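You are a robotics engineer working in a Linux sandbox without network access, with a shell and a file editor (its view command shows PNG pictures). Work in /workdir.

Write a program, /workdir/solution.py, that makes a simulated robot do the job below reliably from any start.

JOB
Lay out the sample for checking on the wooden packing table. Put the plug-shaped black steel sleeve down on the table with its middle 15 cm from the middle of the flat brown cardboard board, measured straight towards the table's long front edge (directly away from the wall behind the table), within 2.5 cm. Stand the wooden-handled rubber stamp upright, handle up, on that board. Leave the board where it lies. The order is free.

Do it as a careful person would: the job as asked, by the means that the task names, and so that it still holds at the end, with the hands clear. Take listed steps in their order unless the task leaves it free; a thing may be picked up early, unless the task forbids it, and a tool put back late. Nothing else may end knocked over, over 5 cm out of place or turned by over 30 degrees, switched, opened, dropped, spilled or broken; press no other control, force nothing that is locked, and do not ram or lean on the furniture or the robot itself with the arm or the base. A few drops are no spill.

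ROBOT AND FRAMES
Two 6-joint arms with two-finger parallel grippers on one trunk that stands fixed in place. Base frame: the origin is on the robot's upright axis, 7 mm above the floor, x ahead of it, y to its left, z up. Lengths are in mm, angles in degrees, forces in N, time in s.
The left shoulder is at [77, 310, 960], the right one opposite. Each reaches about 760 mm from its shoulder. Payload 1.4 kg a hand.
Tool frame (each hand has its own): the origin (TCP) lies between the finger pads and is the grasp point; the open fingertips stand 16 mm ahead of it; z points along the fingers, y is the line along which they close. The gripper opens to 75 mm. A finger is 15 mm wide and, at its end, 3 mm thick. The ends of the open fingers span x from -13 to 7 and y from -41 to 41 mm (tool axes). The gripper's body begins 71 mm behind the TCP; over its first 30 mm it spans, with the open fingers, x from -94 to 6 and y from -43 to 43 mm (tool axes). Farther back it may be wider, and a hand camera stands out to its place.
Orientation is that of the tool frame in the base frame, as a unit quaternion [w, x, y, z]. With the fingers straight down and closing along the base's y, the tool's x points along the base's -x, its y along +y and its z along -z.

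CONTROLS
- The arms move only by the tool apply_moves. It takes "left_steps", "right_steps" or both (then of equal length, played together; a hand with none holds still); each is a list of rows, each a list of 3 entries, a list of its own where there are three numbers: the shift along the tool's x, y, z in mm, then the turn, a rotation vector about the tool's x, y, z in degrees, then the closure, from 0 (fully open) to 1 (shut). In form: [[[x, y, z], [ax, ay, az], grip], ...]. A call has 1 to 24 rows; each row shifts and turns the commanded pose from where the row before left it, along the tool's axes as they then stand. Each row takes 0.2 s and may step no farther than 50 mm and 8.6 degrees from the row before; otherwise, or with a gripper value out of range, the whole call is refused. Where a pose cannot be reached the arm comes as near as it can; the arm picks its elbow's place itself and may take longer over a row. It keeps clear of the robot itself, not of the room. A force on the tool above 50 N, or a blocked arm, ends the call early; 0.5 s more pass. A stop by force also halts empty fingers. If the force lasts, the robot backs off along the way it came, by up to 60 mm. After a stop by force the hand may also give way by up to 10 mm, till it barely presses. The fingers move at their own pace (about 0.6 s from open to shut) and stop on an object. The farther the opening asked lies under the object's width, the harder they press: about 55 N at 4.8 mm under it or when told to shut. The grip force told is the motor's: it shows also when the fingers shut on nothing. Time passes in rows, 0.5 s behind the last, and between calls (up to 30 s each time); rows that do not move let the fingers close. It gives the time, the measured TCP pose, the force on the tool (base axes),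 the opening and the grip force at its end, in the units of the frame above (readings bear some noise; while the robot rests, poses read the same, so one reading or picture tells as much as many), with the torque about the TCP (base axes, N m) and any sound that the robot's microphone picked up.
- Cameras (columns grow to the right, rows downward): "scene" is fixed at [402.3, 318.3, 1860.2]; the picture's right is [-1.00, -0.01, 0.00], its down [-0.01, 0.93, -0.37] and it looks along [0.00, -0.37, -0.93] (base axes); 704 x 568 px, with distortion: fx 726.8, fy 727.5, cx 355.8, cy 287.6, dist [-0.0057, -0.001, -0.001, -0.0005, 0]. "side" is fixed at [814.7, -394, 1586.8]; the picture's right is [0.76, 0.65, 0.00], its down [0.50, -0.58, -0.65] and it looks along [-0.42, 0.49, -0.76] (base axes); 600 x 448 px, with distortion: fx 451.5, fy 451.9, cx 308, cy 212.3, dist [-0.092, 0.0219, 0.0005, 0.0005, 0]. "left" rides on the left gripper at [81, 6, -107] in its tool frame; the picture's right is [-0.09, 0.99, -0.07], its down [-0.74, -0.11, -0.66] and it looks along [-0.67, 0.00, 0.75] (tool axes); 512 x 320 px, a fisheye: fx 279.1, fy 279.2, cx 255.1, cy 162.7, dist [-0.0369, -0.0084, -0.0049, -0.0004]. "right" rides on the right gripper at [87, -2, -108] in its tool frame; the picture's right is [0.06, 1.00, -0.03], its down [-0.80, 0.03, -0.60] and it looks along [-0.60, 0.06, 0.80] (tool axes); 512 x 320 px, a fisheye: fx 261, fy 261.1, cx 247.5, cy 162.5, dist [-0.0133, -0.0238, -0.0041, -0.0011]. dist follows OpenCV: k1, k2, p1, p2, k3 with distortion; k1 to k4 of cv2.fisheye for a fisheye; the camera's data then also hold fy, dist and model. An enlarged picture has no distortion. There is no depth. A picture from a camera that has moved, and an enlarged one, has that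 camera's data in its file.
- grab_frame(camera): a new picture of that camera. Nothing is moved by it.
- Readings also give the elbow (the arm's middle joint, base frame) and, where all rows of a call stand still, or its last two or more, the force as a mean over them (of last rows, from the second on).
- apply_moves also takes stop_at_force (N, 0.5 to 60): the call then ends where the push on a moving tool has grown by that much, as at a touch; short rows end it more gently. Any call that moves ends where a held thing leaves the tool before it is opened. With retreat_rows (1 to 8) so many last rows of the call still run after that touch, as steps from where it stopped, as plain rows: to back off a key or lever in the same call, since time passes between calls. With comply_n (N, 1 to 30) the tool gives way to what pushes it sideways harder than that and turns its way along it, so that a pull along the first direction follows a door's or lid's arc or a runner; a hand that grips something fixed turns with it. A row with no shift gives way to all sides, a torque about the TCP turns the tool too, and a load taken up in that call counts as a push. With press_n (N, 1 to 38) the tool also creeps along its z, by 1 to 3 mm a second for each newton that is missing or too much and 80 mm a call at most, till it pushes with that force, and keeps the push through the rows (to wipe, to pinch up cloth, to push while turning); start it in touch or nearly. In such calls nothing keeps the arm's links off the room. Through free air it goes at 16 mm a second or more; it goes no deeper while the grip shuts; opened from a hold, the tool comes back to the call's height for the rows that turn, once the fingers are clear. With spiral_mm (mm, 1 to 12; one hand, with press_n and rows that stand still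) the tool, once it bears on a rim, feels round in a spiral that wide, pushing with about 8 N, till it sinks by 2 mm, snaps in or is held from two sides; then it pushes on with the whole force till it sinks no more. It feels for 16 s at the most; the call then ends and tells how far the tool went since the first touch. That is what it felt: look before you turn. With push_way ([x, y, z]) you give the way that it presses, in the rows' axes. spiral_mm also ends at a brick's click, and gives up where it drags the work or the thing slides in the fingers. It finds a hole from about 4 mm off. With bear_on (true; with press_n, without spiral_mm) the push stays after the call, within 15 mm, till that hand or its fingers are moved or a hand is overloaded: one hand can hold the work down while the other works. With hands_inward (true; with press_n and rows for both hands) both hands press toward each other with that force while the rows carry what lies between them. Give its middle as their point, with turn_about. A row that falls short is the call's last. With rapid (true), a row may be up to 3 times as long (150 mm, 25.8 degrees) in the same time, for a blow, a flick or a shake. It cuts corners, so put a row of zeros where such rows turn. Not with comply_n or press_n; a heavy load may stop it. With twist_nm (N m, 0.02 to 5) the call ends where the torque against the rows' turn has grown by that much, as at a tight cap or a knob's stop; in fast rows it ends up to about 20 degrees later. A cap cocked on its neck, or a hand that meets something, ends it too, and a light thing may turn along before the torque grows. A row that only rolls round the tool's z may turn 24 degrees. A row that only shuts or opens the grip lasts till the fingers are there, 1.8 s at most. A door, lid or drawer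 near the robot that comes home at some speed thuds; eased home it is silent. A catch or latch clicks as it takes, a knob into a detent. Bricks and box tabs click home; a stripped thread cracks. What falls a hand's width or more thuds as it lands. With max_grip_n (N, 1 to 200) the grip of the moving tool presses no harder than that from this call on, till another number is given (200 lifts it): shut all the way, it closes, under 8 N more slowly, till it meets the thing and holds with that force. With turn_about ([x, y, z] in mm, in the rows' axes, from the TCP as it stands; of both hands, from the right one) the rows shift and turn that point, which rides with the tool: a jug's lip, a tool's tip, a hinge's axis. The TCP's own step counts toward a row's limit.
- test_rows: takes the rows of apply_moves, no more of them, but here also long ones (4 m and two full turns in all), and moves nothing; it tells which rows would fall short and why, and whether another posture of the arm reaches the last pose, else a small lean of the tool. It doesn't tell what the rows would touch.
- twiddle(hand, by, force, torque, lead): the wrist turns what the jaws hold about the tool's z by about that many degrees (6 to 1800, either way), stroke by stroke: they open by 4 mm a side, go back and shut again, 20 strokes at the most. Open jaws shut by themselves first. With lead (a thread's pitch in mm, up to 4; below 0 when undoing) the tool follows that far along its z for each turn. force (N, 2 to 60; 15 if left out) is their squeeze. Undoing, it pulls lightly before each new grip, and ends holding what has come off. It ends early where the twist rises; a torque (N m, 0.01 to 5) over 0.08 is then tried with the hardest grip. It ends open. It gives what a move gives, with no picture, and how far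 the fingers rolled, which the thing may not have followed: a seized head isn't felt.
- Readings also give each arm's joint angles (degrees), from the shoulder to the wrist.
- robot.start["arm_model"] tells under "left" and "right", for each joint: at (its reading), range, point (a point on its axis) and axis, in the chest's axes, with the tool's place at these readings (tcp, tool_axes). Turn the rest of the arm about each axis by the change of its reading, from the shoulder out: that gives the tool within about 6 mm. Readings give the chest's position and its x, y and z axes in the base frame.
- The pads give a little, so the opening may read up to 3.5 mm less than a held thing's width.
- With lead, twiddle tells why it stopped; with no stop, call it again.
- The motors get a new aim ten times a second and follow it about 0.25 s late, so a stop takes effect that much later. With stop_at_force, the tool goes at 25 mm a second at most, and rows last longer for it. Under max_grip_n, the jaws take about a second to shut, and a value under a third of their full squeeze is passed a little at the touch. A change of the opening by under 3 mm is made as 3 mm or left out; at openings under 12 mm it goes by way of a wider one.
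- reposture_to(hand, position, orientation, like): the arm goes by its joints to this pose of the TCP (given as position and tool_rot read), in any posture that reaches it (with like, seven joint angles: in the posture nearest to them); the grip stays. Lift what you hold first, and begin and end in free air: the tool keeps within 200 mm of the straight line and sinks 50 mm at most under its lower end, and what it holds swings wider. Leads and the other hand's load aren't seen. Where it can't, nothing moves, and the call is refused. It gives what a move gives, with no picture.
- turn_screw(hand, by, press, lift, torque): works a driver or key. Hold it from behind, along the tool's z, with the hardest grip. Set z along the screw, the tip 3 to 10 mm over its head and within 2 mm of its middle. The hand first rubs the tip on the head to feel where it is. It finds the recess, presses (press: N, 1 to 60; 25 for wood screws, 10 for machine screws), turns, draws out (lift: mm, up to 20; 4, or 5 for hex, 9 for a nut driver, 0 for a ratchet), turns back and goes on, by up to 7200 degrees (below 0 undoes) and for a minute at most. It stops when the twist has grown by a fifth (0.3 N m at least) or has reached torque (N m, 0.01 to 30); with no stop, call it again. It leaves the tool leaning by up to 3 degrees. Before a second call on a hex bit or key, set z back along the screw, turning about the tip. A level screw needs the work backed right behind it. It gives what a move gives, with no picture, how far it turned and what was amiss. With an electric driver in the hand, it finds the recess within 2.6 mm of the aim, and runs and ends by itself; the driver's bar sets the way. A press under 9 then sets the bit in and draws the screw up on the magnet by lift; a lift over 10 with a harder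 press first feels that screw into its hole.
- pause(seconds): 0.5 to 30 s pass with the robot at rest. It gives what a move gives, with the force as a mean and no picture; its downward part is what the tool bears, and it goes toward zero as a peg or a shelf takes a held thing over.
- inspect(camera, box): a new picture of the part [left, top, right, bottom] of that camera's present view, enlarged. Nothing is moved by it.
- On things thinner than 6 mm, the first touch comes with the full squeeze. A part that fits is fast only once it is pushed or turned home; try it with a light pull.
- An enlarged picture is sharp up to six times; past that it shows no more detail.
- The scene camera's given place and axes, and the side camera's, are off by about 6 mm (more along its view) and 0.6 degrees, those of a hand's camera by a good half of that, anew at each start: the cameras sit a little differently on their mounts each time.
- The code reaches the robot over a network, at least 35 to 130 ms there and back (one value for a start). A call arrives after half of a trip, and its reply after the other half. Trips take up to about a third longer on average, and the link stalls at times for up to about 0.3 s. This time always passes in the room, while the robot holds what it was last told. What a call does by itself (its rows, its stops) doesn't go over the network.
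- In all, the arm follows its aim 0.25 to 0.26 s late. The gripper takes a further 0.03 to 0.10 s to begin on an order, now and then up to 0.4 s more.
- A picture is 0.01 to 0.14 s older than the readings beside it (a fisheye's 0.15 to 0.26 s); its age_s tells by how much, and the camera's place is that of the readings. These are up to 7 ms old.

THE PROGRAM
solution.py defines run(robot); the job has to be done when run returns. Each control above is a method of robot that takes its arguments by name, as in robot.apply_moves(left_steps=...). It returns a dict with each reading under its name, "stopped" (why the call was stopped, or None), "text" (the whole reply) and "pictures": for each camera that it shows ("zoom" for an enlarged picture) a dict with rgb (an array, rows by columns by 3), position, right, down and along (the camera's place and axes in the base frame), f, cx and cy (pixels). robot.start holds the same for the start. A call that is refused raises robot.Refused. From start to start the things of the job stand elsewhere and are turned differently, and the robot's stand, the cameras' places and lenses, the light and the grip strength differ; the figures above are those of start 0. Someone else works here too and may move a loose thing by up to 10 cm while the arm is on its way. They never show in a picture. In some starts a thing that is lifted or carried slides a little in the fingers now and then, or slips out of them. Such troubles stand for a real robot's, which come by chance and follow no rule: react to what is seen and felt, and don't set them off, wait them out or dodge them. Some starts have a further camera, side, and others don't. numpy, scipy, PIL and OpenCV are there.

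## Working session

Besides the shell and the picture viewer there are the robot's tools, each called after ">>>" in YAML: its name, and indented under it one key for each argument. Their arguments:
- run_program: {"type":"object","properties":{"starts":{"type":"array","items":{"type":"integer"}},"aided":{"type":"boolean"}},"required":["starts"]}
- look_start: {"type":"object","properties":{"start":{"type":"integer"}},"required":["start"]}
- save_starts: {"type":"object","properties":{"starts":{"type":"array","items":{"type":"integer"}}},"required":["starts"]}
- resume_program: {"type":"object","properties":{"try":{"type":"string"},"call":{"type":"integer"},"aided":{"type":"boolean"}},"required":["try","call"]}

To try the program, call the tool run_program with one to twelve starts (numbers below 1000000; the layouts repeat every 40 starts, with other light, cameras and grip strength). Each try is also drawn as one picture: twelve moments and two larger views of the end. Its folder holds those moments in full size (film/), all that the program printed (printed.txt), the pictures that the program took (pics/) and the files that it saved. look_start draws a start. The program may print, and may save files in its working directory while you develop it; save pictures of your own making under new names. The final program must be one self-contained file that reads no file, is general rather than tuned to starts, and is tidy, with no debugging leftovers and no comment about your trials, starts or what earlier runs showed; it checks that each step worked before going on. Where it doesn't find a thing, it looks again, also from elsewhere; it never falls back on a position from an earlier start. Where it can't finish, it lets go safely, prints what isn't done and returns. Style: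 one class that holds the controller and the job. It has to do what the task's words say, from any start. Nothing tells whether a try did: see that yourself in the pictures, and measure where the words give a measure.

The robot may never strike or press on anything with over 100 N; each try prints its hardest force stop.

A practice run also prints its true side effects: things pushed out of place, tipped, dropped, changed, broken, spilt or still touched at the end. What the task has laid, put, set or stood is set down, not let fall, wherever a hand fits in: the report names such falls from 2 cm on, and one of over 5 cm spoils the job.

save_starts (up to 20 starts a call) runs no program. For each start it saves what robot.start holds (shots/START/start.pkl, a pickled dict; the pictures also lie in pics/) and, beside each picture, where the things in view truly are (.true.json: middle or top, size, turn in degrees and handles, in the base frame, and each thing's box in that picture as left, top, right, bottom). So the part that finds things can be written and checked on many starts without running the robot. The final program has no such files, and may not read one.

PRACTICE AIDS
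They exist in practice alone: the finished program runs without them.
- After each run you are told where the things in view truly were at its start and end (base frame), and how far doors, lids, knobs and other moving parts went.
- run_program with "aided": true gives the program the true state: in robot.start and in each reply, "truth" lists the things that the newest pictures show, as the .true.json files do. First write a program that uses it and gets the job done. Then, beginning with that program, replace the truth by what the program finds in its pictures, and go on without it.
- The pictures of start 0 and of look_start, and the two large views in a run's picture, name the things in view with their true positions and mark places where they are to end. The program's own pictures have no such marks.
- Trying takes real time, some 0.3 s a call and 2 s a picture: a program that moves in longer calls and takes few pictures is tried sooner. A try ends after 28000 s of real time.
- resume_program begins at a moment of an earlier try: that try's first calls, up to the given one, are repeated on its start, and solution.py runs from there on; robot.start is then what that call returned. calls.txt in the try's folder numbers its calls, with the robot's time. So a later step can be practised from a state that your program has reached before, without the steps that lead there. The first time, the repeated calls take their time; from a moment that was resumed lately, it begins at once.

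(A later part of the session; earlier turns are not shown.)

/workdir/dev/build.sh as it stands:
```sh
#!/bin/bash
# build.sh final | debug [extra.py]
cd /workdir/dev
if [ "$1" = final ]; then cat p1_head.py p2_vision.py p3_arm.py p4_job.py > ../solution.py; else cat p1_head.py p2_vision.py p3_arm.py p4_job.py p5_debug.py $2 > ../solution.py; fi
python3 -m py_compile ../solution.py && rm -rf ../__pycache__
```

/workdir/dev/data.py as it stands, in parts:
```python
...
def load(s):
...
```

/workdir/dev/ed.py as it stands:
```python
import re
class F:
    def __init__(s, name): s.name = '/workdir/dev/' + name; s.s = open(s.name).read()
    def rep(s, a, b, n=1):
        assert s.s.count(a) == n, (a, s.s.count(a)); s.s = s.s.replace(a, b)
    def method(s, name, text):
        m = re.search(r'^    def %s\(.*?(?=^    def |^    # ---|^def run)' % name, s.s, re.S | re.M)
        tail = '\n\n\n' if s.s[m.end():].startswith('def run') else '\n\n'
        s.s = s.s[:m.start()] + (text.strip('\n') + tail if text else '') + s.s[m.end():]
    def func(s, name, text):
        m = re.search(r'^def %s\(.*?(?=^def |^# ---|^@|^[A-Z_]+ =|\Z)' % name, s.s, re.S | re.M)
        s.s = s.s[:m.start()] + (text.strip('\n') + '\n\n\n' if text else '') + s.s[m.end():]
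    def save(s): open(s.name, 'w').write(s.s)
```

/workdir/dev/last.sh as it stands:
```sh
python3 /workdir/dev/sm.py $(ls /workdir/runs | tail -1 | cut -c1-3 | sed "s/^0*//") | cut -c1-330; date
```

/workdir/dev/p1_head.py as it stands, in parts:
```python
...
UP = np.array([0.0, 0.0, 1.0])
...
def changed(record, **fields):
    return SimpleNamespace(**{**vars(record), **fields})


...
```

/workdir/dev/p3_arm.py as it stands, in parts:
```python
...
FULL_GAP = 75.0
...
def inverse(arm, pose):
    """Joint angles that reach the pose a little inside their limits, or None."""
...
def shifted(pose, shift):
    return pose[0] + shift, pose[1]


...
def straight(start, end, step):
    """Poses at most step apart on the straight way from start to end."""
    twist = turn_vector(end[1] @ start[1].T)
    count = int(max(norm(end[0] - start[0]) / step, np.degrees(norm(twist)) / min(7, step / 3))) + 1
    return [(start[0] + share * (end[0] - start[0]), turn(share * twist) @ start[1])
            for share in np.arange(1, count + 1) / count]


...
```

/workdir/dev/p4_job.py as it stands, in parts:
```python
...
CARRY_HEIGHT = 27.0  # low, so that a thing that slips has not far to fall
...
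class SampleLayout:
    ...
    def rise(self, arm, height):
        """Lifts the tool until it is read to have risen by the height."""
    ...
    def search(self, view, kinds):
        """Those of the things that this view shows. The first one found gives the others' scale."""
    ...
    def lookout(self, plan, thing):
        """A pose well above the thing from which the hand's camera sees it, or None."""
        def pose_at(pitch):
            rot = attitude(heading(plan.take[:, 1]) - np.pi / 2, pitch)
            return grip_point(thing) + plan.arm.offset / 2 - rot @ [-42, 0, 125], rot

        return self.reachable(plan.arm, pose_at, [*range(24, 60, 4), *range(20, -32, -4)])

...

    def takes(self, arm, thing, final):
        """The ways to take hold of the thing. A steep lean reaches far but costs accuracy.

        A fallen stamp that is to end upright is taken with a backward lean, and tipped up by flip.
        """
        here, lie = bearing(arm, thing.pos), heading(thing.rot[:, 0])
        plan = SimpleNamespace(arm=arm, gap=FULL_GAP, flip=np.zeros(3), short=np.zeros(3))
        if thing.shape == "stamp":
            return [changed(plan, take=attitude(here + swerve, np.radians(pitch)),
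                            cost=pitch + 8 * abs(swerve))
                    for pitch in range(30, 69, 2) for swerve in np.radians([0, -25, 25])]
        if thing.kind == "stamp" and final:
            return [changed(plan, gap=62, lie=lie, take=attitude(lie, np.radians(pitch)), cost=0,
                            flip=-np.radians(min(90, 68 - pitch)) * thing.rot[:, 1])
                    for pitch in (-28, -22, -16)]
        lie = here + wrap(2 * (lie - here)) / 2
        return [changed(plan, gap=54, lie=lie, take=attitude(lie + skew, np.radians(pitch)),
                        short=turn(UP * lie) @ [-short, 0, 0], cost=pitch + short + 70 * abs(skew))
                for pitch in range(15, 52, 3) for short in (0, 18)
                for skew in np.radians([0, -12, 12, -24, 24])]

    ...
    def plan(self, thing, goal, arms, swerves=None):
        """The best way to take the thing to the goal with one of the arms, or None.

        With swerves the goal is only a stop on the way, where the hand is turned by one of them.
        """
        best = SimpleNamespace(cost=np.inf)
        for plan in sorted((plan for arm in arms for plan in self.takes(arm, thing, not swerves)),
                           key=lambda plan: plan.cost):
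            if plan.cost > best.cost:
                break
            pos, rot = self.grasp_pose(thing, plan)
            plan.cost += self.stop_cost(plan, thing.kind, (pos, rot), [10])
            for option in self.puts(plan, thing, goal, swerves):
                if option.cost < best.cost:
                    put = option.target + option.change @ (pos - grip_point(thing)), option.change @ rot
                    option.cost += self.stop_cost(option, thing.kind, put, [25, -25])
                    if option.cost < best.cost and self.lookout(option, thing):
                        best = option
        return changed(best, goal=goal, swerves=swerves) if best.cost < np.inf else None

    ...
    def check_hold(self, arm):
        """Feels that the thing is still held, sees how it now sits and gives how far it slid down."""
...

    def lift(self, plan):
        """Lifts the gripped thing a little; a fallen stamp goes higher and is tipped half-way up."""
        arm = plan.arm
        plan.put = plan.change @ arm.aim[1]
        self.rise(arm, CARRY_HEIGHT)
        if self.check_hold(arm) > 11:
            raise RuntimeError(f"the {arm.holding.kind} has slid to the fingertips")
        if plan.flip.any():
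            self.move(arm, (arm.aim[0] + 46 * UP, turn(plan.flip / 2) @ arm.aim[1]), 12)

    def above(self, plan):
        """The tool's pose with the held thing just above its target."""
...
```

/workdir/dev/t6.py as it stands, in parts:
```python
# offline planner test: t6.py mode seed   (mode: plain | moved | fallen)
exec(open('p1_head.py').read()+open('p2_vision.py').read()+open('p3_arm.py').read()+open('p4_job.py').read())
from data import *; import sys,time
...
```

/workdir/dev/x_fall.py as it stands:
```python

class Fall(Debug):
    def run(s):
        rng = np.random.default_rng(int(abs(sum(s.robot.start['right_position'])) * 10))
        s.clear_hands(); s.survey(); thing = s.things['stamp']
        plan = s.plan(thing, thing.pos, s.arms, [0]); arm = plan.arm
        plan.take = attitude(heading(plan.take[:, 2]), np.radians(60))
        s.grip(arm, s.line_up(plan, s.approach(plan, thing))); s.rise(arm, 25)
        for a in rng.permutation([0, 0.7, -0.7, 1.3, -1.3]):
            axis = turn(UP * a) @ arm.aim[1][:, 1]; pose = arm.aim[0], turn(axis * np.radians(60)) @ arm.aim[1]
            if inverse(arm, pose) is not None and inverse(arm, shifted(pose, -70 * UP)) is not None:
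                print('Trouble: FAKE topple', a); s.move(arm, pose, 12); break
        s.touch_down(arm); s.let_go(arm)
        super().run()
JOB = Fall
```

```bash
cd /workdir/dev && python3 - <<'EOF'
from ed import F
f=F('p4_job.py')
f.rep('''                    if option.cost < best.cost and self.lookout(option, thing):
''','''                    if option.cost < best.cost and self.passable(option, thing, (pos, rot), put):
''')
f.rep('''    def takes(self, arm, thing, final):
''','''    def passable(self, plan, thing, take, put):
        """Whether the arm reaches a lookout and the way between the two poses."""
        way = straight(shifted(take, UP * plan.lift), shifted(put, UP * CARRY_HEIGHT), 60)
        return self.lookout(plan, thing) and all(
            inverse(plan.arm, shifted(pose, plan.arm.offset)) is not None for pose in way[:-1])

    def takes(self, arm, thing, final):
''')
f.rep("SimpleNamespace(arm=arm, gap=FULL_GAP, flip=np.zeros(3), short=np.zeros(3))","SimpleNamespace(arm=arm, gap=FULL_GAP, lift=CARRY_HEIGHT, flip=np.zeros(3), short=np.zeros(3))")
f.rep("changed(plan, gap=62, lie=lie, take=","changed(plan, gap=62, lift=70, lie=lie, take=")
f.method('lift','''
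    def lift(self, plan):
        """Lifts the gripped thing, and higher only once it is seen to sit well."""
        arm = plan.arm
        plan.put = plan.change @ arm.aim[1]
        self.rise(arm, CARRY_HEIGHT)
        if self.check_hold(arm) > 11:
            raise RuntimeError(f"the {arm.holding.kind} has slid to the fingertips")
        if plan.lift > CARRY_HEIGHT:
            self.rise(arm, plan.lift - CARRY_HEIGHT)
''')
f.save()
EOF
for m in "plain 0" "fallen 1" "moved 2"; do timeout 280 python3 t6.py $m | tail -5 | cut -c1-1200; done; cd .. && dev/build.sh debug x_fall.py
```

```text
0: r58/93 r33/36 o241 2s | 1: r54/73 l36/52 o284 2s | 2: r42/52 l36/50 o146 1s | 3: r52/68 r27/29 o281 1s | 4: r60/121 l30/36 o440 2s | 5: l56/87 l24/29 o258 2s | 6: l40/45 l15/63 o71 1s | 7: r46/65 l27/34 o253 1s | 8: r32/40 l24/34 o149 0s | 9: r52/64 r48/129 o123 2s | 10: l54/85 l21/25 o503 2s | 11: r38/51 l39/64 o243 1s | 12: l56/95 l30/32 o648 1s | 13: l54/72 l21/24 o209 2s | 14: r46/53 r36/79 o151 2s | 15: l60/115 l30/32 o392 3s | 16: r52/57 l30/35 o301 1s | 17: r50/63 l36/42 o229 1s | 18: r56/109 l30/37 o307 2s | 19: r40/51 l27/34 o144 0s | 20: l56/101 l27/31 o371 2s | 21: l46/51 l15/20 o999 1s | 23: r64/113 r30/71 o57 2s | 24: r64/127 l39/76 o288 3s | 25: r60/126 r39/78 o211 3s | 26: l56/75 l21/24 o306 2s | 27: r54/74 r21/24 o506 1s
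0: r58/91 l36/53 3s | 1: r54/72 l39/58 2s | 2: r42/56 l42/108 1s | 3: r52/72 r15/18 1s | 4: l60/115 r33/34 2s | 5: l56/81 l24/32 2s | 6: r54/57 l15/33 1s | 7: r46/62 l27/32 1s | 8: r32/49 l36/57 1s | 9: r52/72 r48/146 2s | 10: l54/78 l24/29 2s | 11: r38/51 NONE 38s | 12: l58/107 l30/33 1s | 13: l56/72 l21/27 1s | 14: r46/48 r36/55 2s | 15: l60/120 l30/36 3s | 16: r52/59 l24/32 1s | 17: r50/69 l45/136 2s | 18: r56/111 l30/40 2s | 19: r40/58 l27/77 1s | 20: l56/91 l27/31 2s | 21: r50/53 l15/19 1s | 23: r64/117 r30/54 2s | 24: r64/127 l39/68 4s | 25: r60/126 r39/71 3s | 26: l56/79 l21/25 2s | 27: r54/74 r21/27 1s
```

>>> run_program:
  starts: [93]
  aided: true

```text
start 93: the program ran to its end; ended at 179 s after 163 calls; force stops 0; side effects: none; picture: runs/025_start93/film.png
truly, at the start (base frame, mm): steel sleeve middle [415.0, 250.0, 886.0], turned 173.0 degrees; packing table top top [658.0, -58.0, 874.0], turned -90.0 degrees; rubber stamp middle [482.0, -117.0, 913.0], turned 127.0 degrees; cardboard offcut middle [653.0, 61.0, 877.0], turned 90.0 degrees; cardboard crumb middle [404.0, -430.0, 876.0], turned -149.0 degrees; cardboard crumb middle [454.0, -421.0, 876.0], turned -103.0 degrees; cardboard crumb middle [496.0, -362.0, 876.0], turned -143.0 degrees; cardboard crumb middle [518.0, -401.0, 876.0], turned 101.0 degrees; cardboard crumb middle [504.0, -285.0, 876.0], turned 95.0 degrees; cardboard crumb middle [523.0, -324.0, 876.0], turned -143.0 degrees; batch card middle [417.0, -618.0, 876.0], turned -37.0 degrees; shop scale tare button middle [565.0, 468.0, 937.0], slid to -0.0 (shut 0.0, open 2.0)
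truly, at the end (base frame, mm): steel sleeve middle [511.0, 68.0, 886.0], turned 151.0 degrees; packing table top top [658.0, -58.0, 874.0], turned -90.0 degrees; rubber stamp middle [647.0, 57.0, 917.0], turned 25.0 degrees; cardboard offcut middle [653.0, 61.0, 877.0], turned 90.0 degrees; cardboard crumb middle [404.0, -430.0, 876.0], turned -149.0 degrees; cardboard crumb middle [454.0, -421.0, 876.0], turned -103.0 degrees; cardboard crumb middle [496.0, -362.0, 876.0], turned -143.0 degrees; cardboard crumb middle [504.0, -285.0, 876.0], turned 95.0 degrees; cardboard crumb middle [523.0, -324.0, 876.0], turned -143.0 degrees; cardboard crumb middle [518.0, -401.0, 876.0], turned 101.0 degrees; shop scale tare button middle [565.0, 468.0, 937.0], slid to -0.0 (shut 0.0, open 2.0); batch card middle [417.0, -618.0, 876.0], turned -37.0 degrees
truly, parts that move: shop scale tare button slides from 0 (shut) to 2 (open) mm: -0 at the start, -0 to -0 on the way, -0 at the end
```

```bash
cd /workdir && dev/last.sh | uniq | sed 's/c[0-9]* stamp on its [a-z]* [^|]*| //g' | cut -c1-320 | head -24
```

```text
== 025_start93
SURVEY c8 scene dz -3 dout -0.3 | board (8 -13) m0.71 | stamp (7 -15) m0.90 | sleeve (5 -11) m0.90 sl.err (-91 190) st.err (-181 172)
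   .85 .93 .95 .93 .90
Trouble: FAKE topple 1.3
   T-38(1 0) foot -1 tilt 61
  ** moved rubber stamp (498 -133 919) (492 -132 916) yaw 132.0 127.0 tilt 68
  ** moved rubber stamp (492 -132 916) (488 -127 912) yaw 127.0 127.0 tilt 77
  ** moved rubber stamp (488 -127 912) (459 -107 896) yaw 127.0 -43.0 tilt 108
S m0.79 on its end m0.87 m0.99 sl.err (-90 190) st.err (-169 195)
   .84 .93 .75 T-31(-1 0) .88(-1 0 2) H.89(1 0 3)f8 H.90(1 0 3)f61 H.90(1 0 3)f50 H.91(1 0 3)f38 H.90(1 0 3)f27 H.90(1 0 3)f23 H.91(0 0 3)f19 held #25 stamp on its end FAIL held #26 board FAIL T-10(3 2) foot 5 tilt 18
  ** moved rubber stamp (655 59 925) (647 57 917) yaw 29.0 25.0 tilt 0
S m0.79 m0.86 m0.98 sl.err (-90 190) st.err (-3 3)
   c113 sleeve left pitch 21 az -7 turn -22 cost 27 | .81 .83 .80 T-27(0 0) .73(2 1 6) H.86(3 -0 7)f24 H.89(2 -1 7)f34 H.87(2 -0 7)f24 H.85(2 -0 7)f24 H.86(2 -0 7)f26 T-27(2 -1) foot 0 tilt 1
S m0.79 m0.86 m0.99 sl.err (6 7) st.err (-3 3)
Done.
RESULT t 177 sleeve err 11 stamp (-4 6) relyaw -65.0 tilt 0
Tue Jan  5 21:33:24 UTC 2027
```

```bash
cd /workdir/dev && python3 - <<'EOF'
from ed import F
f=F('p4_job.py')
f.rep("for short in (0, 18)\n","for short in (0, 18, 28)\n")
f.rep("np.radians([0, -12, 12, -24, 24])","np.radians(range(-36, 37, 12))")
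f.rep("cost=pitch + short + 70 * abs(skew))","cost=pitch + short ** 2 / 18 + 70 * abs(skew))")
f.save()
s=open('sm.py').read(); print(s)
EOF
timeout 280 python3 t6.py plain 0 | cut -c1-1200; cd .. && dev/build.sh debug
```

```text
# sm.py RUN : short summary of each start of the run
import sys,glob,re
for r in sys.argv[1:]:
  for d in sorted(glob.glob('/workdir/runs/%03d_start%s'%(int(r.split('_')[0]),(r+'_*').split('_')[1]))):
    print('==',d.split('/')[-1]); cur=[]; first=True
    def flush():
        global cur
        if cur: print('  ',' '.join(cur)); cur=[]
    L=open(d+'/printed.txt').read().split('\n')
    for i,l in enumerate(L):
        if l.startswith('SURVEY'):
            flush(); print(l if first else 'S '+' '.join(re.findall(r'm0\.\d+|on its \w+',l))+' '+l[l.index('sl.err'):]); first=False; plans=0
        elif l.startswith('PLAN'):
            plans+=1
            if plans>1 or 'None' in l.split('lens')[0]: cur.insert(0,re.sub(r' lens.*| short 0| nudge 0','',l[5:])+' |')
        elif l.startswith((' sight',' held')):
            m=re.search(r'#(\d+) (\w+).* m0?(\.\d+|1.00).*tool (\(.*?\))(?:.*foot (\S+))?',l)
            if not m: cur.append(l.strip()); continue
            nxt=next((x for x in L[i+1:] if x.startswith((' sight',' held'))),'')
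            if m[2]=='board': cur.append('B'+m[3]+re.search(r'jump (\(.*?\))',l)[1])
            elif l.startswith(' held'): cur.append('H'+m[3]+m[4]+('f'+m[5] if m[5] else ''))
            else: cur.append(m[3]+(m[4] if nxt.startswith(' held') else ''))
        elif l.startswith(' TOUCH'): cur.append('T'+re.search(r'(-?\d+)\) lag',l)[1]+l[l.index('drift')+6:])
        elif l.startswith('  resting'): cur.append(l[l.index('foot'):])
        elif l.strip(' .') and not l.startswith(('  mv',' examine',' check')): flush(); print(l[:160])
    flush()

0: r58/93 r33/36 o241 2s | 1: r54/73 l36/52 o284 2s | 2: r42/52 l36/50 o146 1s | 3: r52/68 r27/29 o281 1s | 4: r60/121 l30/36 o440 2s | 5: l56/87 l24/29 o258 2s | 6: l40/45 l15/63 o71 1s | 7: r46/65 l27/34 o253 1s | 8: r32/40 l24/34 o149 0s | 9: r52/64 r48/129 o123 2s | 10: l54/85 l21/25 o503 2s | 11: r38/51 l39/64 o243 1s | 12: l56/95 l30/32 o648 1s | 13: l54/72 l21/24 o209 2s | 14: r46/53 r36/79 o151 2s | 15: l60/115 l30/32 o392 3s | 16: r52/57 l30/35 o301 1s | 17: r50/63 l36/42 o229 1s | 18: r56/109 l30/37 o307 2s | 19: r40/51 l27/34 o144 0s | 20: l56/101 l27/31 o371 2s | 21: l46/51 l15/20 o999 1s | 23: r64/113 r30/71 o57 2s | 24: r64/127 l39/76 o288 4s | 25: r60/126 r39/78 o211 3s | 26: l56/75 l21/24 o306 2s | 27: r54/74 r21/24 o506 1s
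```

>>> run_program:
  starts: [160,163,165,166,169,170,184,185]
  aided: true

```text
start 160: the program ran to its end; ended at 127 s after 129 calls; force stops 0; side effects: none; picture: runs/026_start160/film.png
truly, at the start (base frame, mm): steel sleeve middle [382.0, 149.0, 856.0], turned -168.0 degrees; packing table top top [693.0, 64.0, 845.0], turned -83.0 degrees; rubber stamp middle [427.0, -167.0, 882.0], turned 67.0 degrees; cardboard offcut middle [695.0, -50.0, 847.0], turned 97.0 degrees; cardboard crumb middle [490.0, -339.0, 846.0], turned -142.0 degrees; cardboard crumb middle [570.0, -182.0, 847.0], turned 101.0 degrees; cardboard crumb middle [537.0, -323.0, 847.0], turned -96.0 degrees; cardboard crumb middle [572.0, -260.0, 846.0], turned -136.0 degrees; cardboard crumb middle [593.0, -219.0, 846.0], turned -136.0 degrees; cardboard crumb middle [597.0, -297.0, 846.0], turned 108.0 degrees; shop scale tare button middle [631.0, 287.0, 907.0], slid to -0.0 (shut 0.0, open 2.0); shop scale middle [684.0, 428.0, 1048.0], turned -44.0 degrees
truly, at the end (base frame, mm): steel sleeve middle [551.0, -70.0, 856.0], turned -168.0 degrees; packing table top top [693.0, 64.0, 845.0], turned -83.0 degrees; rubber stamp middle [686.0, -42.0, 887.0], turned 93.0 degrees; cardboard offcut middle [695.0, -49.0, 847.0], turned 97.0 degrees; cardboard crumb middle [490.0, -339.0, 846.0], turned -142.0 degrees; cardboard crumb middle [537.0, -323.0, 847.0], turned -96.0 degrees; cardboard crumb middle [572.0, -260.0, 846.0], turned -136.0 degrees; cardboard crumb middle [570.0, -182.0, 847.0], turned 101.0 degrees; shop scale tare button middle [631.0, 287.0, 907.0], slid to -0.0 (shut 0.0, open 2.0); cardboard crumb middle [597.0, -297.0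, 846.0], turned 108.0 degrees; cardboard crumb middle [593.0, -219.0, 846.0], turned -136.0 degrees
truly, parts that move: shop scale tare button slides from 0 (shut) to 2 (open) mm: -0 at the start, -0 to -0 on the way, -0 at the end

start 163: the program ran to its end; ended at 120 s after 112 calls; force stops 0; side effects: none; picture: runs/026_start163/film.png
truly, at the start (base frame, mm): steel sleeve middle [511.0, -26.0, 877.0], turned 178.0 degrees; packing table top top [663.0, -35.0, 866.0], turned -88.0 degrees; rubber stamp middle [384.0, -231.0, 904.0], turned 146.0 degrees; cardboard offcut middle [677.0, -173.0, 868.0], turned 92.0 degrees; cardboard crumb middle [519.0, -274.0, 868.0], turned 97.0 degrees; cardboard crumb middle [540.0, -313.0, 867.0], turned -141.0 degrees; cardboard crumb middle [515.0, -354.0, 867.0], turned -140.0 degrees; cardboard crumb middle [539.0, -393.0, 868.0], turned 104.0 degrees; cardboard crumb middle [476.0, -415.0, 867.0], turned -100.0 degrees; cardboard crumb middle [426.0, -427.0, 868.0], turned -147.0 degrees; shop scale tare button middle [475.0, 313.0, 929.0], slid to -0.0 (shut 0.0, open 2.0); batch card middle [536.0, -550.0, 867.0], turned -110.0 degrees; shop scale middle [601.0, 398.0, 1072.0], turned -79.0 degrees; ink pad middle [757.0, -590.0, 873.0], turned -64.0 degrees
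truly, at the end (base frame, mm): steel sleeve middle [533.0, -182.0, 877.0], turned 178.0 degrees; packing table top top [663.0, -35.0, 866.0], turned -88.0 degrees; rubber stamp middle [674.0, -174.0, 909.0], turned 146.0 degrees; cardboard offcut middle [678.0, -173.0, 868.0], turned 92.0 degrees; shop scale tare button middle [475.0, 313.0, 929.0], slid to -0.0 (shut 0.0, open 2.0); cardboard crumb middle [426.0, -427.0, 868.0], turned -147.0 degrees; cardboard crumb middle [476.0, -415.0, 867.0], turned -100.0 degrees; cardboard crumb middle [519.0, -274.0, 868.0], turned 97.0 degrees; cardboard crumb middle [515.0, -354.0, 867.0], turned -140.0 degrees; cardboard crumb middle [540.0, -313.0, 867.0], turned -141.0 degrees; cardboard crumb middle [539.0, -393.0, 868.0], turned 104.0 degrees; shop scale middle [601.0, 398.0, 1072.0], turned -79.0 degrees
truly, parts that move: shop scale tare button slides from 0 (shut) to 2 (open) mm: -0 at the start, -0 to -0 on the way, -0 at the end

start 165: the program ran to its end; ended at 122 s after 112 calls; force stops 0; side effects: none; picture: runs/026_start165/film.png
truly, at the start (base frame, mm): steel sleeve middle [500.0, 222.0, 856.0], turned -167.0 degrees; packing table top top [643.0, 243.0, 844.0], turned -92.0 degrees; rubber stamp middle [350.0, -48.0, 882.0], turned -94.0 degrees; cardboard offcut middle [715.0, 132.0, 847.0], turned 88.0 degrees; batch card middle [394.0, -317.0, 845.0], turned -76.0 degrees; cardboard crumb middle [385.0, -129.0, 846.0], turned -151.0 degrees; cardboard crumb middle [434.0, -121.0, 846.0], turned -104.0 degrees; cardboard crumb middle [497.0, -103.0, 846.0], turned 100.0 degrees; cardboard crumb middle [477.0, -63.0, 846.0], turned -144.0 degrees; shop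 scale tare button middle [461.0, 551.0, 907.0], slid to -0.0 (shut 0.0, open 2.0); cardboard crumb middle [504.0, -24.0, 846.0], turned -145.0 degrees; ink pad middle [700.0, -406.0, 852.0], turned -86.0 degrees; cardboard crumb middle [487.0, 16.0, 846.0], turned 93.0 degrees; shop scale middle [597.0, 619.0, 1049.0], turned -86.0 degrees
truly, at the end (base frame, mm): steel sleeve middle [569.0, 139.0, 856.0], turned 162.0 degrees; packing table top top [643.0, 243.0, 844.0], turned -92.0 degrees; rubber stamp middle [704.0, 132.0, 887.0], turned -93.0 degrees; cardboard offcut middle [715.0, 132.0, 847.0], turned 88.0 degrees; batch card middle [394.0, -317.0, 845.0], turned -76.0 degrees; cardboard crumb middle [385.0, -129.0, 846.0], turned -151.0 degrees; cardboard crumb middle [434.0, -121.0, 846.0], turned -104.0 degrees; shop scale tare button middle [461.0, 551.0, 907.0], slid to -0.0 (shut 0.0, open 2.0); cardboard crumb middle [497.0, -103.0, 846.0], turned 100.0 degrees; cardboard crumb middle [477.0, -63.0, 846.0], turned -144.0 degrees; cardboard crumb middle [487.0, 16.0, 846.0], turned 93.0 degrees
truly, parts that move: shop scale tare button slides from 0 (shut) to 2 (open) mm: -0 at the start, -0 to -0 on the way, -0 at the end

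start 166: the program ran to its end; ended at 125 s after 108 calls; force stops 0; side effects: none; picture: runs/026_start166/film.png
truly, at the start (base frame, mm): steel sleeve middle [504.0, 185.0, 872.0], turned -156.0 degrees; packing table top top [720.0, 43.0, 860.0], turned -84.0 degrees; rubber stamp middle [475.0, -109.0, 898.0], turned 82.0 degrees; cardboard offcut middle [587.0, 60.0, 863.0], turned 96.0 degrees; cardboard crumb middle [517.0, -360.0, 862.0], turned -143.0 degrees; cardboard crumb middle [598.0, -282.0, 862.0], turned -136.0 degrees; cardboard crumb middle [597.0, -203.0, 862.0], turned 101.0 degrees; cardboard crumb middle [624.0, -318.0, 862.0], turned 108.0 degrees; cardboard crumb middle [620.0, -240.0, 862.0], turned -137.0 degrees; shop scale tare button middle [452.0, 622.0, 923.0], slid to -0.0 (shut 0.0, open 2.0); batch card middle [629.0, -576.0, 861.0], turned -119.0 degrees; shop scale middle [602.0, 603.0, 1064.0], turned -120.0 degrees
truly, at the end (base frame, mm): steel sleeve middle [438.0, 40.0, 872.0], turned -156.0 degrees; packing table top top [720.0, 43.0, 860.0], turned -84.0 degrees; rubber stamp middle [587.0, 64.0, 903.0], turned 102.0 degrees; cardboard offcut middle [588.0, 60.0, 862.0], turned 96.0 degrees; cardboard crumb middle [517.0, -360.0, 862.0], turned -143.0 degrees; cardboard crumb middle [564.0, -345.0, 862.0], turned -96.0 degrees; shop scale tare button middle [452.0, 622.0, 923.0], slid to -0.0 (shut 0.0, open 2.0); cardboard crumb middle [598.0, -282.0, 862.0], turned -136.0 degrees; cardboard crumb middle [597.0, -203.0, 862.0], turned 101.0 degrees
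truly, parts that move: shop scale tare button slides from 0 (shut) to 2 (open) mm: -0 at the start, -0 to -0 on the way, -0 at the end

start 169: the program ran to its end; ended at 124 s after 114 calls; force stops 0; side effects: none; picture: runs/026_start169/film.png
truly, at the start (base frame, mm): steel sleeve middle [689.0, -219.0, 922.0], turned 149.0 degrees; packing table top top [639.0, -503.0, 910.0], turned -129.0 degrees; rubber stamp middle [461.0, -356.0, 950.0], turned 27.0 degrees; cardboard offcut middle [606.0, -575.0, 912.0], turned 51.0 degrees; cardboard crumb middle [366.0, -592.0, 912.0], turned 56.0 degrees; cardboard crumb middle [355.0, -636.0, 912.0], turned 178.0 degrees; cardboard crumb middle [309.0, -651.0, 912.0], turned 179.0 degrees; cardboard crumb middle [190.0, -648.0, 912.0], turned 172.0 degrees; cardboard crumb middle [237.0, -672.0, 912.0], turned -141.0 degrees
truly, at the end (base frame, mm): steel sleeve middle [500.0, -486.0, 922.0], turned 173.0 degrees; packing table top top [639.0, -503.0, 910.0], turned -129.0 degrees; rubber stamp middle [607.0, -583.0, 955.0], turned 33.0 degrees; cardboard offcut middle [611.0, -577.0, 912.0], turned 51.0 degrees; cardboard crumb middle [366.0, -592.0, 912.0], turned 56.0 degrees; cardboard crumb middle [190.0, -648.0, 912.0], turned 172.0 degrees; cardboard crumb middle [355.0, -636.0, 912.0], turned 178.0 degrees; cardboard crumb middle [309.0, -651.0, 912.0], turned 179.0 degrees; cardboard crumb middle [237.0, -672.0, 912.0], turned -141.0 degrees; cardboard crumb middle [300.0, -697.0, 912.0], turned 62.0 degrees
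truly, parts that move: shop scale tare button slides from 0 (shut) to 2 (open) mm: -0 at the start, -0 to -0 on the way, -0 at the end

start 170: the program ran to its end; ended at 131 s after 127 calls; force stops 0; side effects: none; picture: runs/026_start170/film.png
truly, at the start (base frame, mm): steel sleeve middle [417.0, 78.0, 853.0], turned 162.0 degrees; packing table top top [680.0, 3.0, 841.0], turned -96.0 degrees; rubber stamp middle [380.0, -51.0, 879.0], turned -169.0 degrees; cardboard offcut middle [675.0, 42.0, 844.0], turned 84.0 degrees; cardboard crumb middle [397.0, -340.0, 843.0], turned -155.0 degrees; cardboard crumb middle [508.0, -207.0, 843.0], turned 89.0 degrees; cardboard crumb middle [446.0, -336.0, 843.0], turned -108.0 degrees; cardboard crumb middle [493.0, -282.0, 843.0], turned -148.0 degrees; cardboard crumb middle [523.0, -247.0, 843.0], turned -149.0 degrees; cardboard crumb middle [510.0, -323.0, 843.0], turned 95.0 degrees
truly, at the end (base frame, mm): steel sleeve middle [527.0, 56.0, 853.0], turned 152.0 degrees; packing table top top [680.0, 3.0, 841.0], turned -96.0 degrees; rubber stamp middle [681.0, 40.0, 884.0], turned -144.0 degrees; cardboard offcut middle [678.0, 42.0, 844.0], turned 84.0 degrees; cardboard crumb middle [397.0, -340.0, 843.0], turned -155.0 degrees; cardboard crumb middle [446.0, -336.0, 843.0], turned -108.0 degrees; cardboard crumb middle [493.0, -282.0, 843.0], turned -148.0 degrees; cardboard crumb middle [510.0, -323.0, 843.0], turned 95.0 degrees; cardboard crumb middle [508.0, -207.0, 843.0], turned 89.0 degrees; cardboard crumb middle [523.0, -247.0, 843.0], turned -149.0 degrees; batch card middle [386.0, -551.0, 843.0], turned -125.0 degrees; shop scale tare button middle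 [489.0, 573.0, 903.0], slid to -0.0 (shut 0.0, open 2.0)
truly, parts that move: shop scale tare button slides from 0 (shut) to 2 (open) mm: -0 at the start, -0 to -0 on the way, -0 at the end

start 184: the program ran to its end; ended at 130 s after 115 calls; force stops 0; side effects: none; picture: runs/026_start184/film.png
truly, at the start (base frame, mm): steel sleeve middle [589.0, 60.0, 946.0], turned -177.0 degrees; packing table top top [678.0, 9.0, 934.0], turned -90.0 degrees; rubber stamp middle [359.0, -161.0, 974.0], turned -138.0 degrees; cardboard offcut middle [685.0, -43.0, 936.0], turned 90.0 degrees; cardboard crumb middle [406.0, -391.0, 936.0], turned -149.0 degrees; batch card middle [433.0, -564.0, 935.0], turned -87.0 degrees; cardboard crumb middle [459.0, -381.0, 935.0], turned -103.0 degrees; cardboard crumb middle [505.0, -319.0, 936.0], turned -143.0 degrees; cardboard crumb middle [527.0, -361.0, 936.0], turned 101.0 degrees; cardboard crumb middle [533.0, -277.0, 935.0], turned -144.0 degrees; cardboard crumb middle [513.0, -235.0, 936.0], turned 94.0 degrees; shop scale tare button middle [581.0, 592.0, 1001.0], slid to -0.0 (shut 0.0, open 2.0)
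truly, at the end (base frame, mm): steel sleeve middle [535.0, -34.0, 946.0], turned 146.0 degrees; packing table top top [678.0, 9.0, 934.0], turned -90.0 degrees; rubber stamp middle [689.0, -43.0, 980.0], turned -138.0 degrees; cardboard offcut middle [686.0, -43.0, 936.0], turned 90.0 degrees; cardboard crumb middle [406.0, -391.0, 936.0], turned -149.0 degrees; cardboard crumb middle [459.0, -381.0, 935.0], turned -103.0 degrees; cardboard crumb middle [505.0, -319.0, 936.0], turned -143.0 degrees; cardboard crumb middle [513.0, -235.0, 936.0], turned 94.0 degrees; cardboard crumb middle [533.0, -277.0, 935.0], turned -144.0 degrees; cardboard crumb middle [527.0, -361.0, 936.0], turned 101.0 degrees; batch card middle [433.0, -564.0, 935.0], turned -87.0 degrees
truly, parts that move: shop scale tare button slides from 0 (shut) to 2 (open) mm: -0 at the start, -0 to -0 on the way, -0 at the end

start 185: the program ran to its end; ended at 135 s after 124 calls; force stops 0; side effects: none; picture: runs/026_start185/film.png
truly, at the start (base frame, mm): steel sleeve middle [507.0, 104.0, 848.0], turned 171.0 degrees; packing table top top [701.0, -17.0, 836.0], turned -86.0 degrees; rubber stamp middle [485.0, -311.0, 873.0], turned 178.0 degrees; cardboard offcut middle [731.0, -108.0, 839.0], turned 94.0 degrees; shop scale tare button middle [522.0, 408.0, 897.0], slid to -0.0 (shut 0.0, open 2.0); cardboard crumb middle [483.0, -397.0, 838.0], turned -145.0 degrees; cardboard crumb middle [569.0, -249.0, 838.0], turned 98.0 degrees; cardboard crumb middle [530.0, -384.0, 838.0], turned -99.0 degrees; cardboard crumb middle [566.0, -325.0, 838.0], turned -139.0 degrees; cardboard crumb middle [589.0, -286.0, 838.0], turned -139.0 degrees; cardboard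 crumb middle [589.0, -362.0, 838.0], turned 105.0 degrees; batch card middle [499.0, -516.0, 837.0], turned -31.0 degrees; shop scale middle [668.0, 431.0, 1035.0], turned -104.0 degrees
truly, at the end (base frame, mm): steel sleeve middle [586.0, -111.0, 848.0], turned -166.0 degrees; packing table top top [701.0, -17.0, 836.0], turned -86.0 degrees; rubber stamp middle [739.0, -104.0, 878.0], turned -165.0 degrees; cardboard offcut middle [731.0, -108.0, 839.0], turned 94.0 degrees; shop scale tare button middle [522.0, 408.0, 897.0], slid to -0.0 (shut 0.0, open 2.0); cardboard crumb middle [483.0, -397.0, 838.0], turned -145.0 degrees; cardboard crumb middle [530.0, -384.0, 838.0], turned -99.0 degrees; cardboard crumb middle [566.0, -325.0, 838.0], turned -139.0 degrees; cardboard crumb middle [569.0, -249.0, 838.0], turned 98.0 degrees; batch card middle [499.0, -516.0, 837.0], turned -31.0 degrees; cardboard crumb middle [589.0, -286.0, 838.0], turned -139.0 degrees; cardboard crumb middle [589.0, -362.0, 838.0], turned 105.0 degrees
truly, parts that move: shop scale tare button slides from 0 (shut) to 2 (open) mm: -0 at the start, -0 to -0 on the way, -0 at the end
```

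```bash
cd /workdir && dev/last.sh | sed -E 's/H(\.[0-9]+)\([^)]*\)/H\1/g' | grep -v "^Done"
```

```text
== 026_start160
SURVEY c10 scene dz 1 dout -0.7 | board (-18 -11) m0.67 | stamp (-18 -10) m0.86 | sleeve (-16 -12) m0.66 sl.err (-161 215) st.err (-85 279)
   c14 stamp right pitch 54 az -6 turn 27 cost 75 | .73 .79 .80 .80 .81(-3 0 2) H.64f26 H.66f31 H.70f34 H.73f33 H.73f33 H.84f29 B.60(-5 9 -0) H.86f30 B.70(-1 2 1) H.85f30 held #21 board FAIL T-27(1 0) foot 4 tilt 3
S m0.74 m0.72 m0.72 sl.err (-161 215) st.err (8 9)
   c72 sleeve right pitch 27 az 12 turn 0 cost 32 | .77 .77 .74 T-25(-0 -1) .82(-1 2 9) H.91f24 H.89f16 H.92f21 H.92f24 H.90f24 H.92f35 T-39(2 1) foot -1 tilt 2
S m0.74 m0.72 m0.83 sl.err (6 -3) st.err (8 9)
RESULT t 126 sleeve err 6 stamp (8 8) relyaw -4.0 tilt 0
== 026_start163
SURVEY c8 scene dz 0 dout 0.4 | board (3 -11) m0.62 | stamp (3 -11) m0.86 | sleeve (2 -9) m0.90 sl.err (-17 155) st.err (-44 296)
   c12 stamp right pitch 52 az 10 turn 0 cost 68 | .91 .80 .84 .85 .83(-3 0 1) H.80f26 H.80f29 H.79f31 H.82f31 H.83f30 H.86f30 H.81f31 B.69(-1 -3 1) T-27(2 0) foot 4 tilt 1
S m0.66 m0.88 m0.98 sl.err (-20 157) st.err (2 3)
   c60 sleeve right pitch 27 az -2 turn 0 cost 29 | .80 .81 .84 T-21(0 -0) .81(0 3 6) H.86f25 H.83f16 H.87f25 H.84f25 T-28(5 2) foot -1 tilt 1
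S m0.67 m0.86 m0.97 sl.err (3 -0) st.err (1 3)
RESULT t 118 sleeve err 6 stamp (-1 4) relyaw 54.0 tilt 0
== 026_start165
SURVEY c8 scene dz 8 dout 0.9 | board (-10 11) m0.74 | stamp (-7 9) m0.88 | sleeve (-8 9) m0.92 sl.err (-64 85) st.err (-190 358)
   c12 stamp left pitch 56 az -25 turn 0 cost 81 | .76 .82 .78 .77 .77 .77(-2 1 -0) H.79f26 H.78f37 H.78f28 H.81f29 H.83f28 H.85f29 H.84f29 H.80f27 H.82f26 B.70(26 14 5) H.79f26 B.68(5 3 0) T-21(4 -1) foot 5 tilt 4
S m0.82 m0.80 sl.err (-64 84) st.err (-2 8)
   c65 sleeve left pitch 27 az 13 turn -30 cost 32 | .80 .77 .77 T-28(1 -0) .74(7 3 6) H.84f26 H.84f38 H.80f25 T-26(8 -2) foot 0 tilt 1
S m0.82 m0.80 m0.98 sl.err (5 3) st.err (-2 8)
RESULT t 120 sleeve err 4 stamp (-0 11) relyaw -1.0 tilt 0
== 026_start166
SURVEY c8 scene dz -5 dout 0.5 | board (10 1) m0.75 | stamp (11 0) m0.90 | sleeve (10 1) m0.82 sl.err (66 142) st.err (-156 130)
   c13 stamp left pitch 38 az -44 turn 20 cost 45 | .90 .80 .81 .77 .77(-1 -1 1) H.72f29 H.70f16 H.72f30 H.76f33 H.79f45 B.74(2 -5 -5) T-40(3 -1) foot 5 tilt 1
S m0.75 m0.82 m0.93 sl.err (64 141) st.err (4 -1)
   c58 sleeve left pitch 15 az 25 turn 0 cost 23 | .84 .80 .82 T-29(1 -0) .75(0 -0 8) H.87f25 H.81f21 H.82f24 H.87f31 T-32(-0 0) foot 0 tilt 0
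S m0.74 m0.83 m0.95 sl.err (-2 -5) st.err (4 -1)
RESULT t 124 sleeve err 4 stamp (4 1) relyaw 6.0 tilt 0
== 026_start169
SURVEY c8 scene dz -7 dout 0.1 | board (-2 -4) m0.72 | stamp (-3 -2) m0.89 | sleeve (-3 -3) m0.90 sl.err (198 263) st.err (81 252)
   c12 stamp right pitch 52 az -33 turn 6 cost 64 | .85 .81 .83 .85 .85(-2 1 2) H.78f25 H.80f30 H.82f31 H.85f30 H.87f30 H.85f29 B.65(-2 0 1) T-25(4 -2) foot 5 tilt 1
S m0.77 m0.83 m0.97 sl.err (193 265) st.err (-6 -2)
   c57 sleeve right pitch 48 az -7 turn 0 cost 135 | .81 .65 .81 T-21(-1 -0) .77(2 6 6) held #25 sleeve FAIL held #26 sleeve FAIL held #27 sleeve FAIL held #28 sleeve FAIL held #29 sleeve FAIL held #30 sleeve FAIL held #31 sleeve FAIL T-34(5 -2) foot -3 tilt 14
S m0.77 m0.83 m0.98 sl.err (5 -1) st.err (-6 -1)
RESULT t 122 sleeve err 7 stamp (-7 -1) relyaw -18.0 tilt 0
== 026_start170
SURVEY c8 scene dz 5 dout -0.1 | board (7 -12) m0.76 | stamp (6 -11) m0.86 | sleeve (8 -12) m0.91 sl.err (-107 20) st.err (-125 283)
   c12 stamp left pitch 54 az -48 turn 24 cost 86 | .74 .75 .74 .73 .75(-2 0 2) H.78f26 H.76f37 H.74f32 H.75f31 H.78f32 H.80f33 H.80f34 held #16 board FAIL H.83f30 held #20 board FAIL T-26(2 -1) foot 5 tilt 1
S m0.86 m0.82 m0.99 sl.err (-110 21) st.err (2 -4)
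   c73 sleeve left pitch 24 az -18 turn -10 cost 26 | .75 .78 .76 T-23(0 -0) .71(6 -1 4) H.78f24 H.81f36 H.80f25 H.82f25 T-26(3 -2) foot 0 tilt 0
S m0.86 m0.82 sl.err (-0 -1) st.err (2 -3)
RESULT t 128 sleeve err 2 stamp (-2 -3) relyaw -48.0 tilt 0
== 026_start184
SURVEY c8 scene dz -7 dout -0.4 | board (-1 9) m0.78 | stamp (-4 8) m0.87 | sleeve (-2 10) m0.87 sl.err (52 103) st.err (-123 328)
   c12 stamp right pitch 66 az 26 turn 0 cost 131 | .83 .80 .80 .83 .78 .80(-0 -0 0) H.84f25 H.80f28 H.79f27 H.76f33 H.80f30 H.79f31 H.82f31 H.83f29 B.75(3 4 0) T-24(1 0) foot 5 tilt 1
S m0.88 m0.75 m0.95 sl.err (52 103) st.err (0 -5)
   c62 sleeve left pitch 39 az 3 turn -38 short 18 cost 89 | .77 .84 .87 T-17(0 0) .70(-15 -1 13) H.70f24 H.65f3 held #30 sleeve FAIL H.68f0 T-6(-4 3) foot 0 tilt 0
S m0.88 m0.75 m0.96 sl.err (0 7) st.err (0 -5)
RESULT t 128 sleeve err 9 stamp (0 -3) relyaw -48.0 tilt 0
== 026_start185
SURVEY c10 scene dz -3 dout -0.3 | board (2 5) m0.69 | stamp (-1 4) m0.69 | sleeve (0 6) m0.67 sl.err (-76 223) st.err (-188 261)
   c14 stamp right pitch 60 az -1 turn 17 cost 128 | .91 .84 .84 .86 .86(-0 1 1) H.91f27 H.90f35 H.93f29 H.92f28 H.91f31 H.90f30 H.88f30 B.68(4 3 2) H.88f29 B.66(-0 -1 1) T-24(4 2) foot 5 tilt 1
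S m0.68 m0.72 m0.79 sl.err (-77 221) st.err (0 -6)
   c65 sleeve right pitch 39 az 15 turn 0 cost 84 | .81 .85 .90 T-30(-0 0) .68(-2 4 7) H.82f29 H.78f22 H.81f26 H.86f29 H.87f28 H.87f28 T-30(3 1) foot 0 tilt 3
S m0.70 m0.72 m0.81 sl.err (3 8) st.err (0 -5)
RESULT t 133 sleeve err 9 stamp (3 -8) relyaw -79.0 tilt 0
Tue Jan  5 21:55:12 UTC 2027
```

```bash
cd /workdir && grep -A40 "PLAN c62" runs/026_start184/printed.txt | tail -26 | cut -c1-150; grep -E "convey|rise|held" runs/026_start166/printed.txt | head -12 | cut -c1-150
```

```text
  mv c77 93 l touch_down/touch_down 2 (573 57 952) lag (-2 -2 4) F (-7 4 -2) g 53.1
 TOUCH from 972 dz (-1 -7 -10 -15 -16 -16 -16 -17 -17 -17 -18 -17) lag 16 drift (0 0)
 sight #27 sleeve jump (-3 -1 2) m0.70 up (0 2) tool (-15 -1 13) err (3 -4 8) foot 0 tilt 0
  mv c79 95 l _run_code/grip 4 (573 57 952) lag (-2 -2 4) F (-4 2 -0) g 27.1
  mv c80 96 l _run_code/grip 2 (573 57 952) lag (-2 -2 4) F (5 -4 4) g 24.8
  mv c81 97 l lift/rise 4 (573 57 983) lag (-5 -0 -4) F (2 -1 -1) g 24.8
  mv c82 98 l lift/rise 1 (573 57 988) lag (-5 1 -6) F (-8 5 -5) g 24.8
 held #28 sleeve jump (-4 -3 1) m0.70 up (2 1) tool (-13 -3 11) err (-1 -5 10) foot 24 tilt 2
  mv c84 100 l convey/glide 6 (554 16 988) lag (-5 4 -22) F (8 -4 1) g 24.8
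 held #29 sleeve jump (-4 2 1) m0.65 up (5 -1) tool (-10 -2 8) err (-7 -6 16) foot 3 tilt 4
  mv c86 102 l convey/glide 7 (535 -27 999) lag (-4 5 -7) F (-6 4 -5) g 24.8
 held #30 sleeve FAIL
  mv c88 104 l convey/glide 3 (529 -39 989) lag (-5 6 -25) F (7 -5 0) g 24.8
 held #31 sleeve jump (0 -0 -0) m0.68 up (5 -1) tool (-10 -2 8) err (-7 -5 17) foot 0 tilt 5
 check #33 scene board (684 -35 927) 0.91 -> board (684 -34 927) m0.89 s1.049
  mv c92 105 l touch_down/touch_down 1 (529 -39 985) lag (-5 6 -20) F (-4 3 -4) g 24.8
  mv c93 106 l touch_down/touch_down 1 (529 -39 981) lag (-3 5 -18) F (7 -5 0) g 24.8
  mv c94 107 l touch_down/touch_down 1 (528 -38 977) lag (-2 3 -15) F (10 -7 3) g 24.8
  mv c95 108 l touch_down/touch_down 1 (527 -37 973) lag (-1 3 -11) F (6 -5 1) g 24.8
  mv c96 108 l touch_down/touch_down 1 (526 -36 969) lag (-0 2 -8) F (6 -5 1) g 24.8
  mv c97 109 l touch_down/touch_down 1 (525 -35 965) lag (1 1 -5) F (8 -6 3) g 24.8
  mv c98 110 l touch_down/touch_down 1 (524 -35 961) lag (2 0 -1) F (6 -5 3) g 24.8
  mv c99 111 l touch_down/touch_down 1 (523 -34 957) lag (3 -1 2) F (6 -4 3) g 24.8
  mv c100 111 l touch_down/touch_down 1 (522 -33 953) lag (4 -2 6) F (6 -5 3) g 24.8
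  mv c101 112 l touch_down/touch_down 1 (521 -32 949) lag (5 -3 10) F (5 -4 5) g 24.8
  mv c102 113 l touch_down/touch_down 1 (520 -31 945) lag (6 -4 14) F (4 -3 6) g 24.8
  mv c22 36 l lift/rise 5 (482 -103 945) lag (-2 0 2) F (-5 6 -2) g 29.6
 held #9 stamp jump (-0 0 1) m0.72 up (3 -2) tool (1 -0 -1) err (0 7 -2) foot 29 tilt 1
  mv c24 38 l convey/glide 6 (510 -57 945) lag (-2 -0 -11) F (5 -4 1) g 29.6
 held #10 stamp jump (1 -1 -1) m0.70 up (4 -1) tool (1 1 1) err (1 7 -2) foot 16 tilt 2
  mv c26 40 l convey/glide 7 (538 -11 959) lag (-2 1 -11) F (7 -4 2) g 29.6
 held #11 stamp jump (-1 0 0) m0.72 up (4 -1) tool (1 0 -0) err (-1 6 -2) foot 30 tilt 2
  mv c28 42 l convey/glide 6 (567 34 960) lag (-3 -0 -10) F (-2 1 -3) g 29.6
 held #12 stamp jump (2 -0 -0) m0.76 up (4 -1) tool (0 0 1) err (-0 6 -3) foot 33 tilt 2
  mv c30 44 l convey/glide 5 (589 69 959) lag (-2 0 2) F (-10 3 -4) g 29.6
 held #13 stamp jump (1 -1 -0) m0.79 up (3 -0) tool (-0 0 2) err (1 4 -4) foot 45 tilt 1
 held #14 board jump (2 -5 -5) m0.74 up (1 -1) tool (60 -5 85) err (2 3 -8) foot 0 tilt 0
  mv c76 92 l lift/rise 4 (502 190 902) lag (-5 1 -8) F (-4 1 -3) g 22.8
```

```bash
cd /workdir/dev && cat > t23.py <<'EOF'
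from vl import *
import re
R=[]
for d in sorted(glob.glob('/workdir/runs/026*')):
    L=pickle.load(open(d+'/log.pkl','rb')); P=open(d+'/printed.txt').read().split('\n'); prev=None; line=d[-3:]
    for a,b in zip(P,P[1:]):
        m=re.match(r' held #(\d+) (stamp|sleeve)',b); g=re.search(r'lag \((\S+) (\S+) (\S+)\)',a)
        if not m or not g: continue
        e=L[int(m[1])]; q=np.array(e['reading'][e['camera']+'_joint angles'])[[1,3,4]]
        if 'convey' in a: line+=' [%+.0f %+.0f %+.0f]%s'%(*(q-prev),g[3]); R.append([*(q-prev),m[2]=='sleeve',float(g[3]),pl,l0])
        elif 'rise' in a: line+='\n   %s %s'%(m[2],g[3]); l0=float(g[3])
        prev=q; pl=float(g[3])
    print(line)
R=np.array(R); X=np.c_[np.tanh(R[:,:3]/1.0),R[:,3],np.ones(len(R))]
for X in (X,np.c_[X,R[:,6]]):
    w=np.linalg.lstsq(X,R[:,4],rcond=None)[0]; print(w,np.std(X@w-R[:,4]),np.abs(X@w-R[:,4]).max(),np.std(R[:,4]-R[:,5]))
EOF
python3 t23.py
```

```text
160
   stamp -6 [+9 -11 -1]-3 [+10 -13 +1]-0 [+10 -15 +3]1 [+11 -19 +8]2 [+16 -28 +12]2
   sleeve -7 [-4 +10 -6]-14 [-3 +4 -2]-16 [-1 +1 -1]-15 [+1 -1 -1]-15 [+1 -4 +1]-4
163
   stamp -7 [+12 -10 -2]-5 [+12 -12 -0]-2 [+11 -13 +1]-1 [+10 -15 +4]0 [+13 -20 +7]1 [+7 -13 +6]2
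   sleeve -5 [-5 +11 -6]-14 [-4 +5 -2]-14 [-2 +4 -2]-15
165
   stamp -10 [-0 -1 -1]-0 [+4 -3 -3]0 [+4 -5 +0]2 [+6 -8 +2]2 [+6 -10 +3]3 [+9 -14 +6]4 [+13 -24 +11]4 [+4 -8 +4]4
   sleeve -14 [+7 -13 +2]-2 [+12 -17 +5]-2
166
   stamp 2 [-2 +5 -2]-11 [-1 -1 +2]-11 [+0 -1 +0]-10 [+1 -4 +2]2
   sleeve -7 [-0 +1 +0]-11 [-0 -0 +2]-11 [+3 -6 +4]-2
169
   stamp -10 [+6 -6 -2]-6 [+10 -11 -1]-3 [+8 -10 +1]-2 [+11 -16 +5]-1 [+10 -17 +6]-2
   sleeve -6 [-12 +23 -10]-17 [-9 +13 -4]-17 [-6 +9 -3]-17 [-6 +8 -2]-14 [-3 +5 -1]-15 [-2 +2 +0]-11
170
   stamp -11 [+4 -6 +1]-2 [+6 -7 +1]-1 [+7 -11 +4]-1 [+8 -13 +5]-1 [+10 -17 +7]0 [+11 -22 +10]1
   sleeve -13 [+9 -16 +5]-3 [+13 -19 +6]-4 [+4 -7 +3]-3
184
   stamp -10 [+13 -8 -5]-9 [+14 -11 -3]-9 [+12 -13 -0]-5 [+11 -14 +2]-3 [+12 -18 +6]-2 [+16 -28 +11]0 [+6 -11 +5]0
   sleeve -6 [-2 +7 -6]-22 [+1 -8 +3]-7 [+0 +6 -4]-25
185
   stamp -9 [+8 -10 +1]-3 [+10 -11 +1]-2 [+9 -14 +4]-2 [+10 -17 +8]-1 [+12 -21 +9]1 [+14 -26 +12]3
   sleeve -10 [-7 +13 -7]-16 [-5 +8 -4]-18 [-2 +4 -2]-17 [-2 +3 -2]-17 [+0 +0 +0]-18
[ 1.19 -2.63  2.58 -4.47 -6.18] 2.8737042994503974 9.140726476566226 5.329013120638686
[ 0.25 -2.86  2.69 -5.17 -7.48 -0.23] 2.812005388975275 8.168560434857731 5.329013120638686
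```

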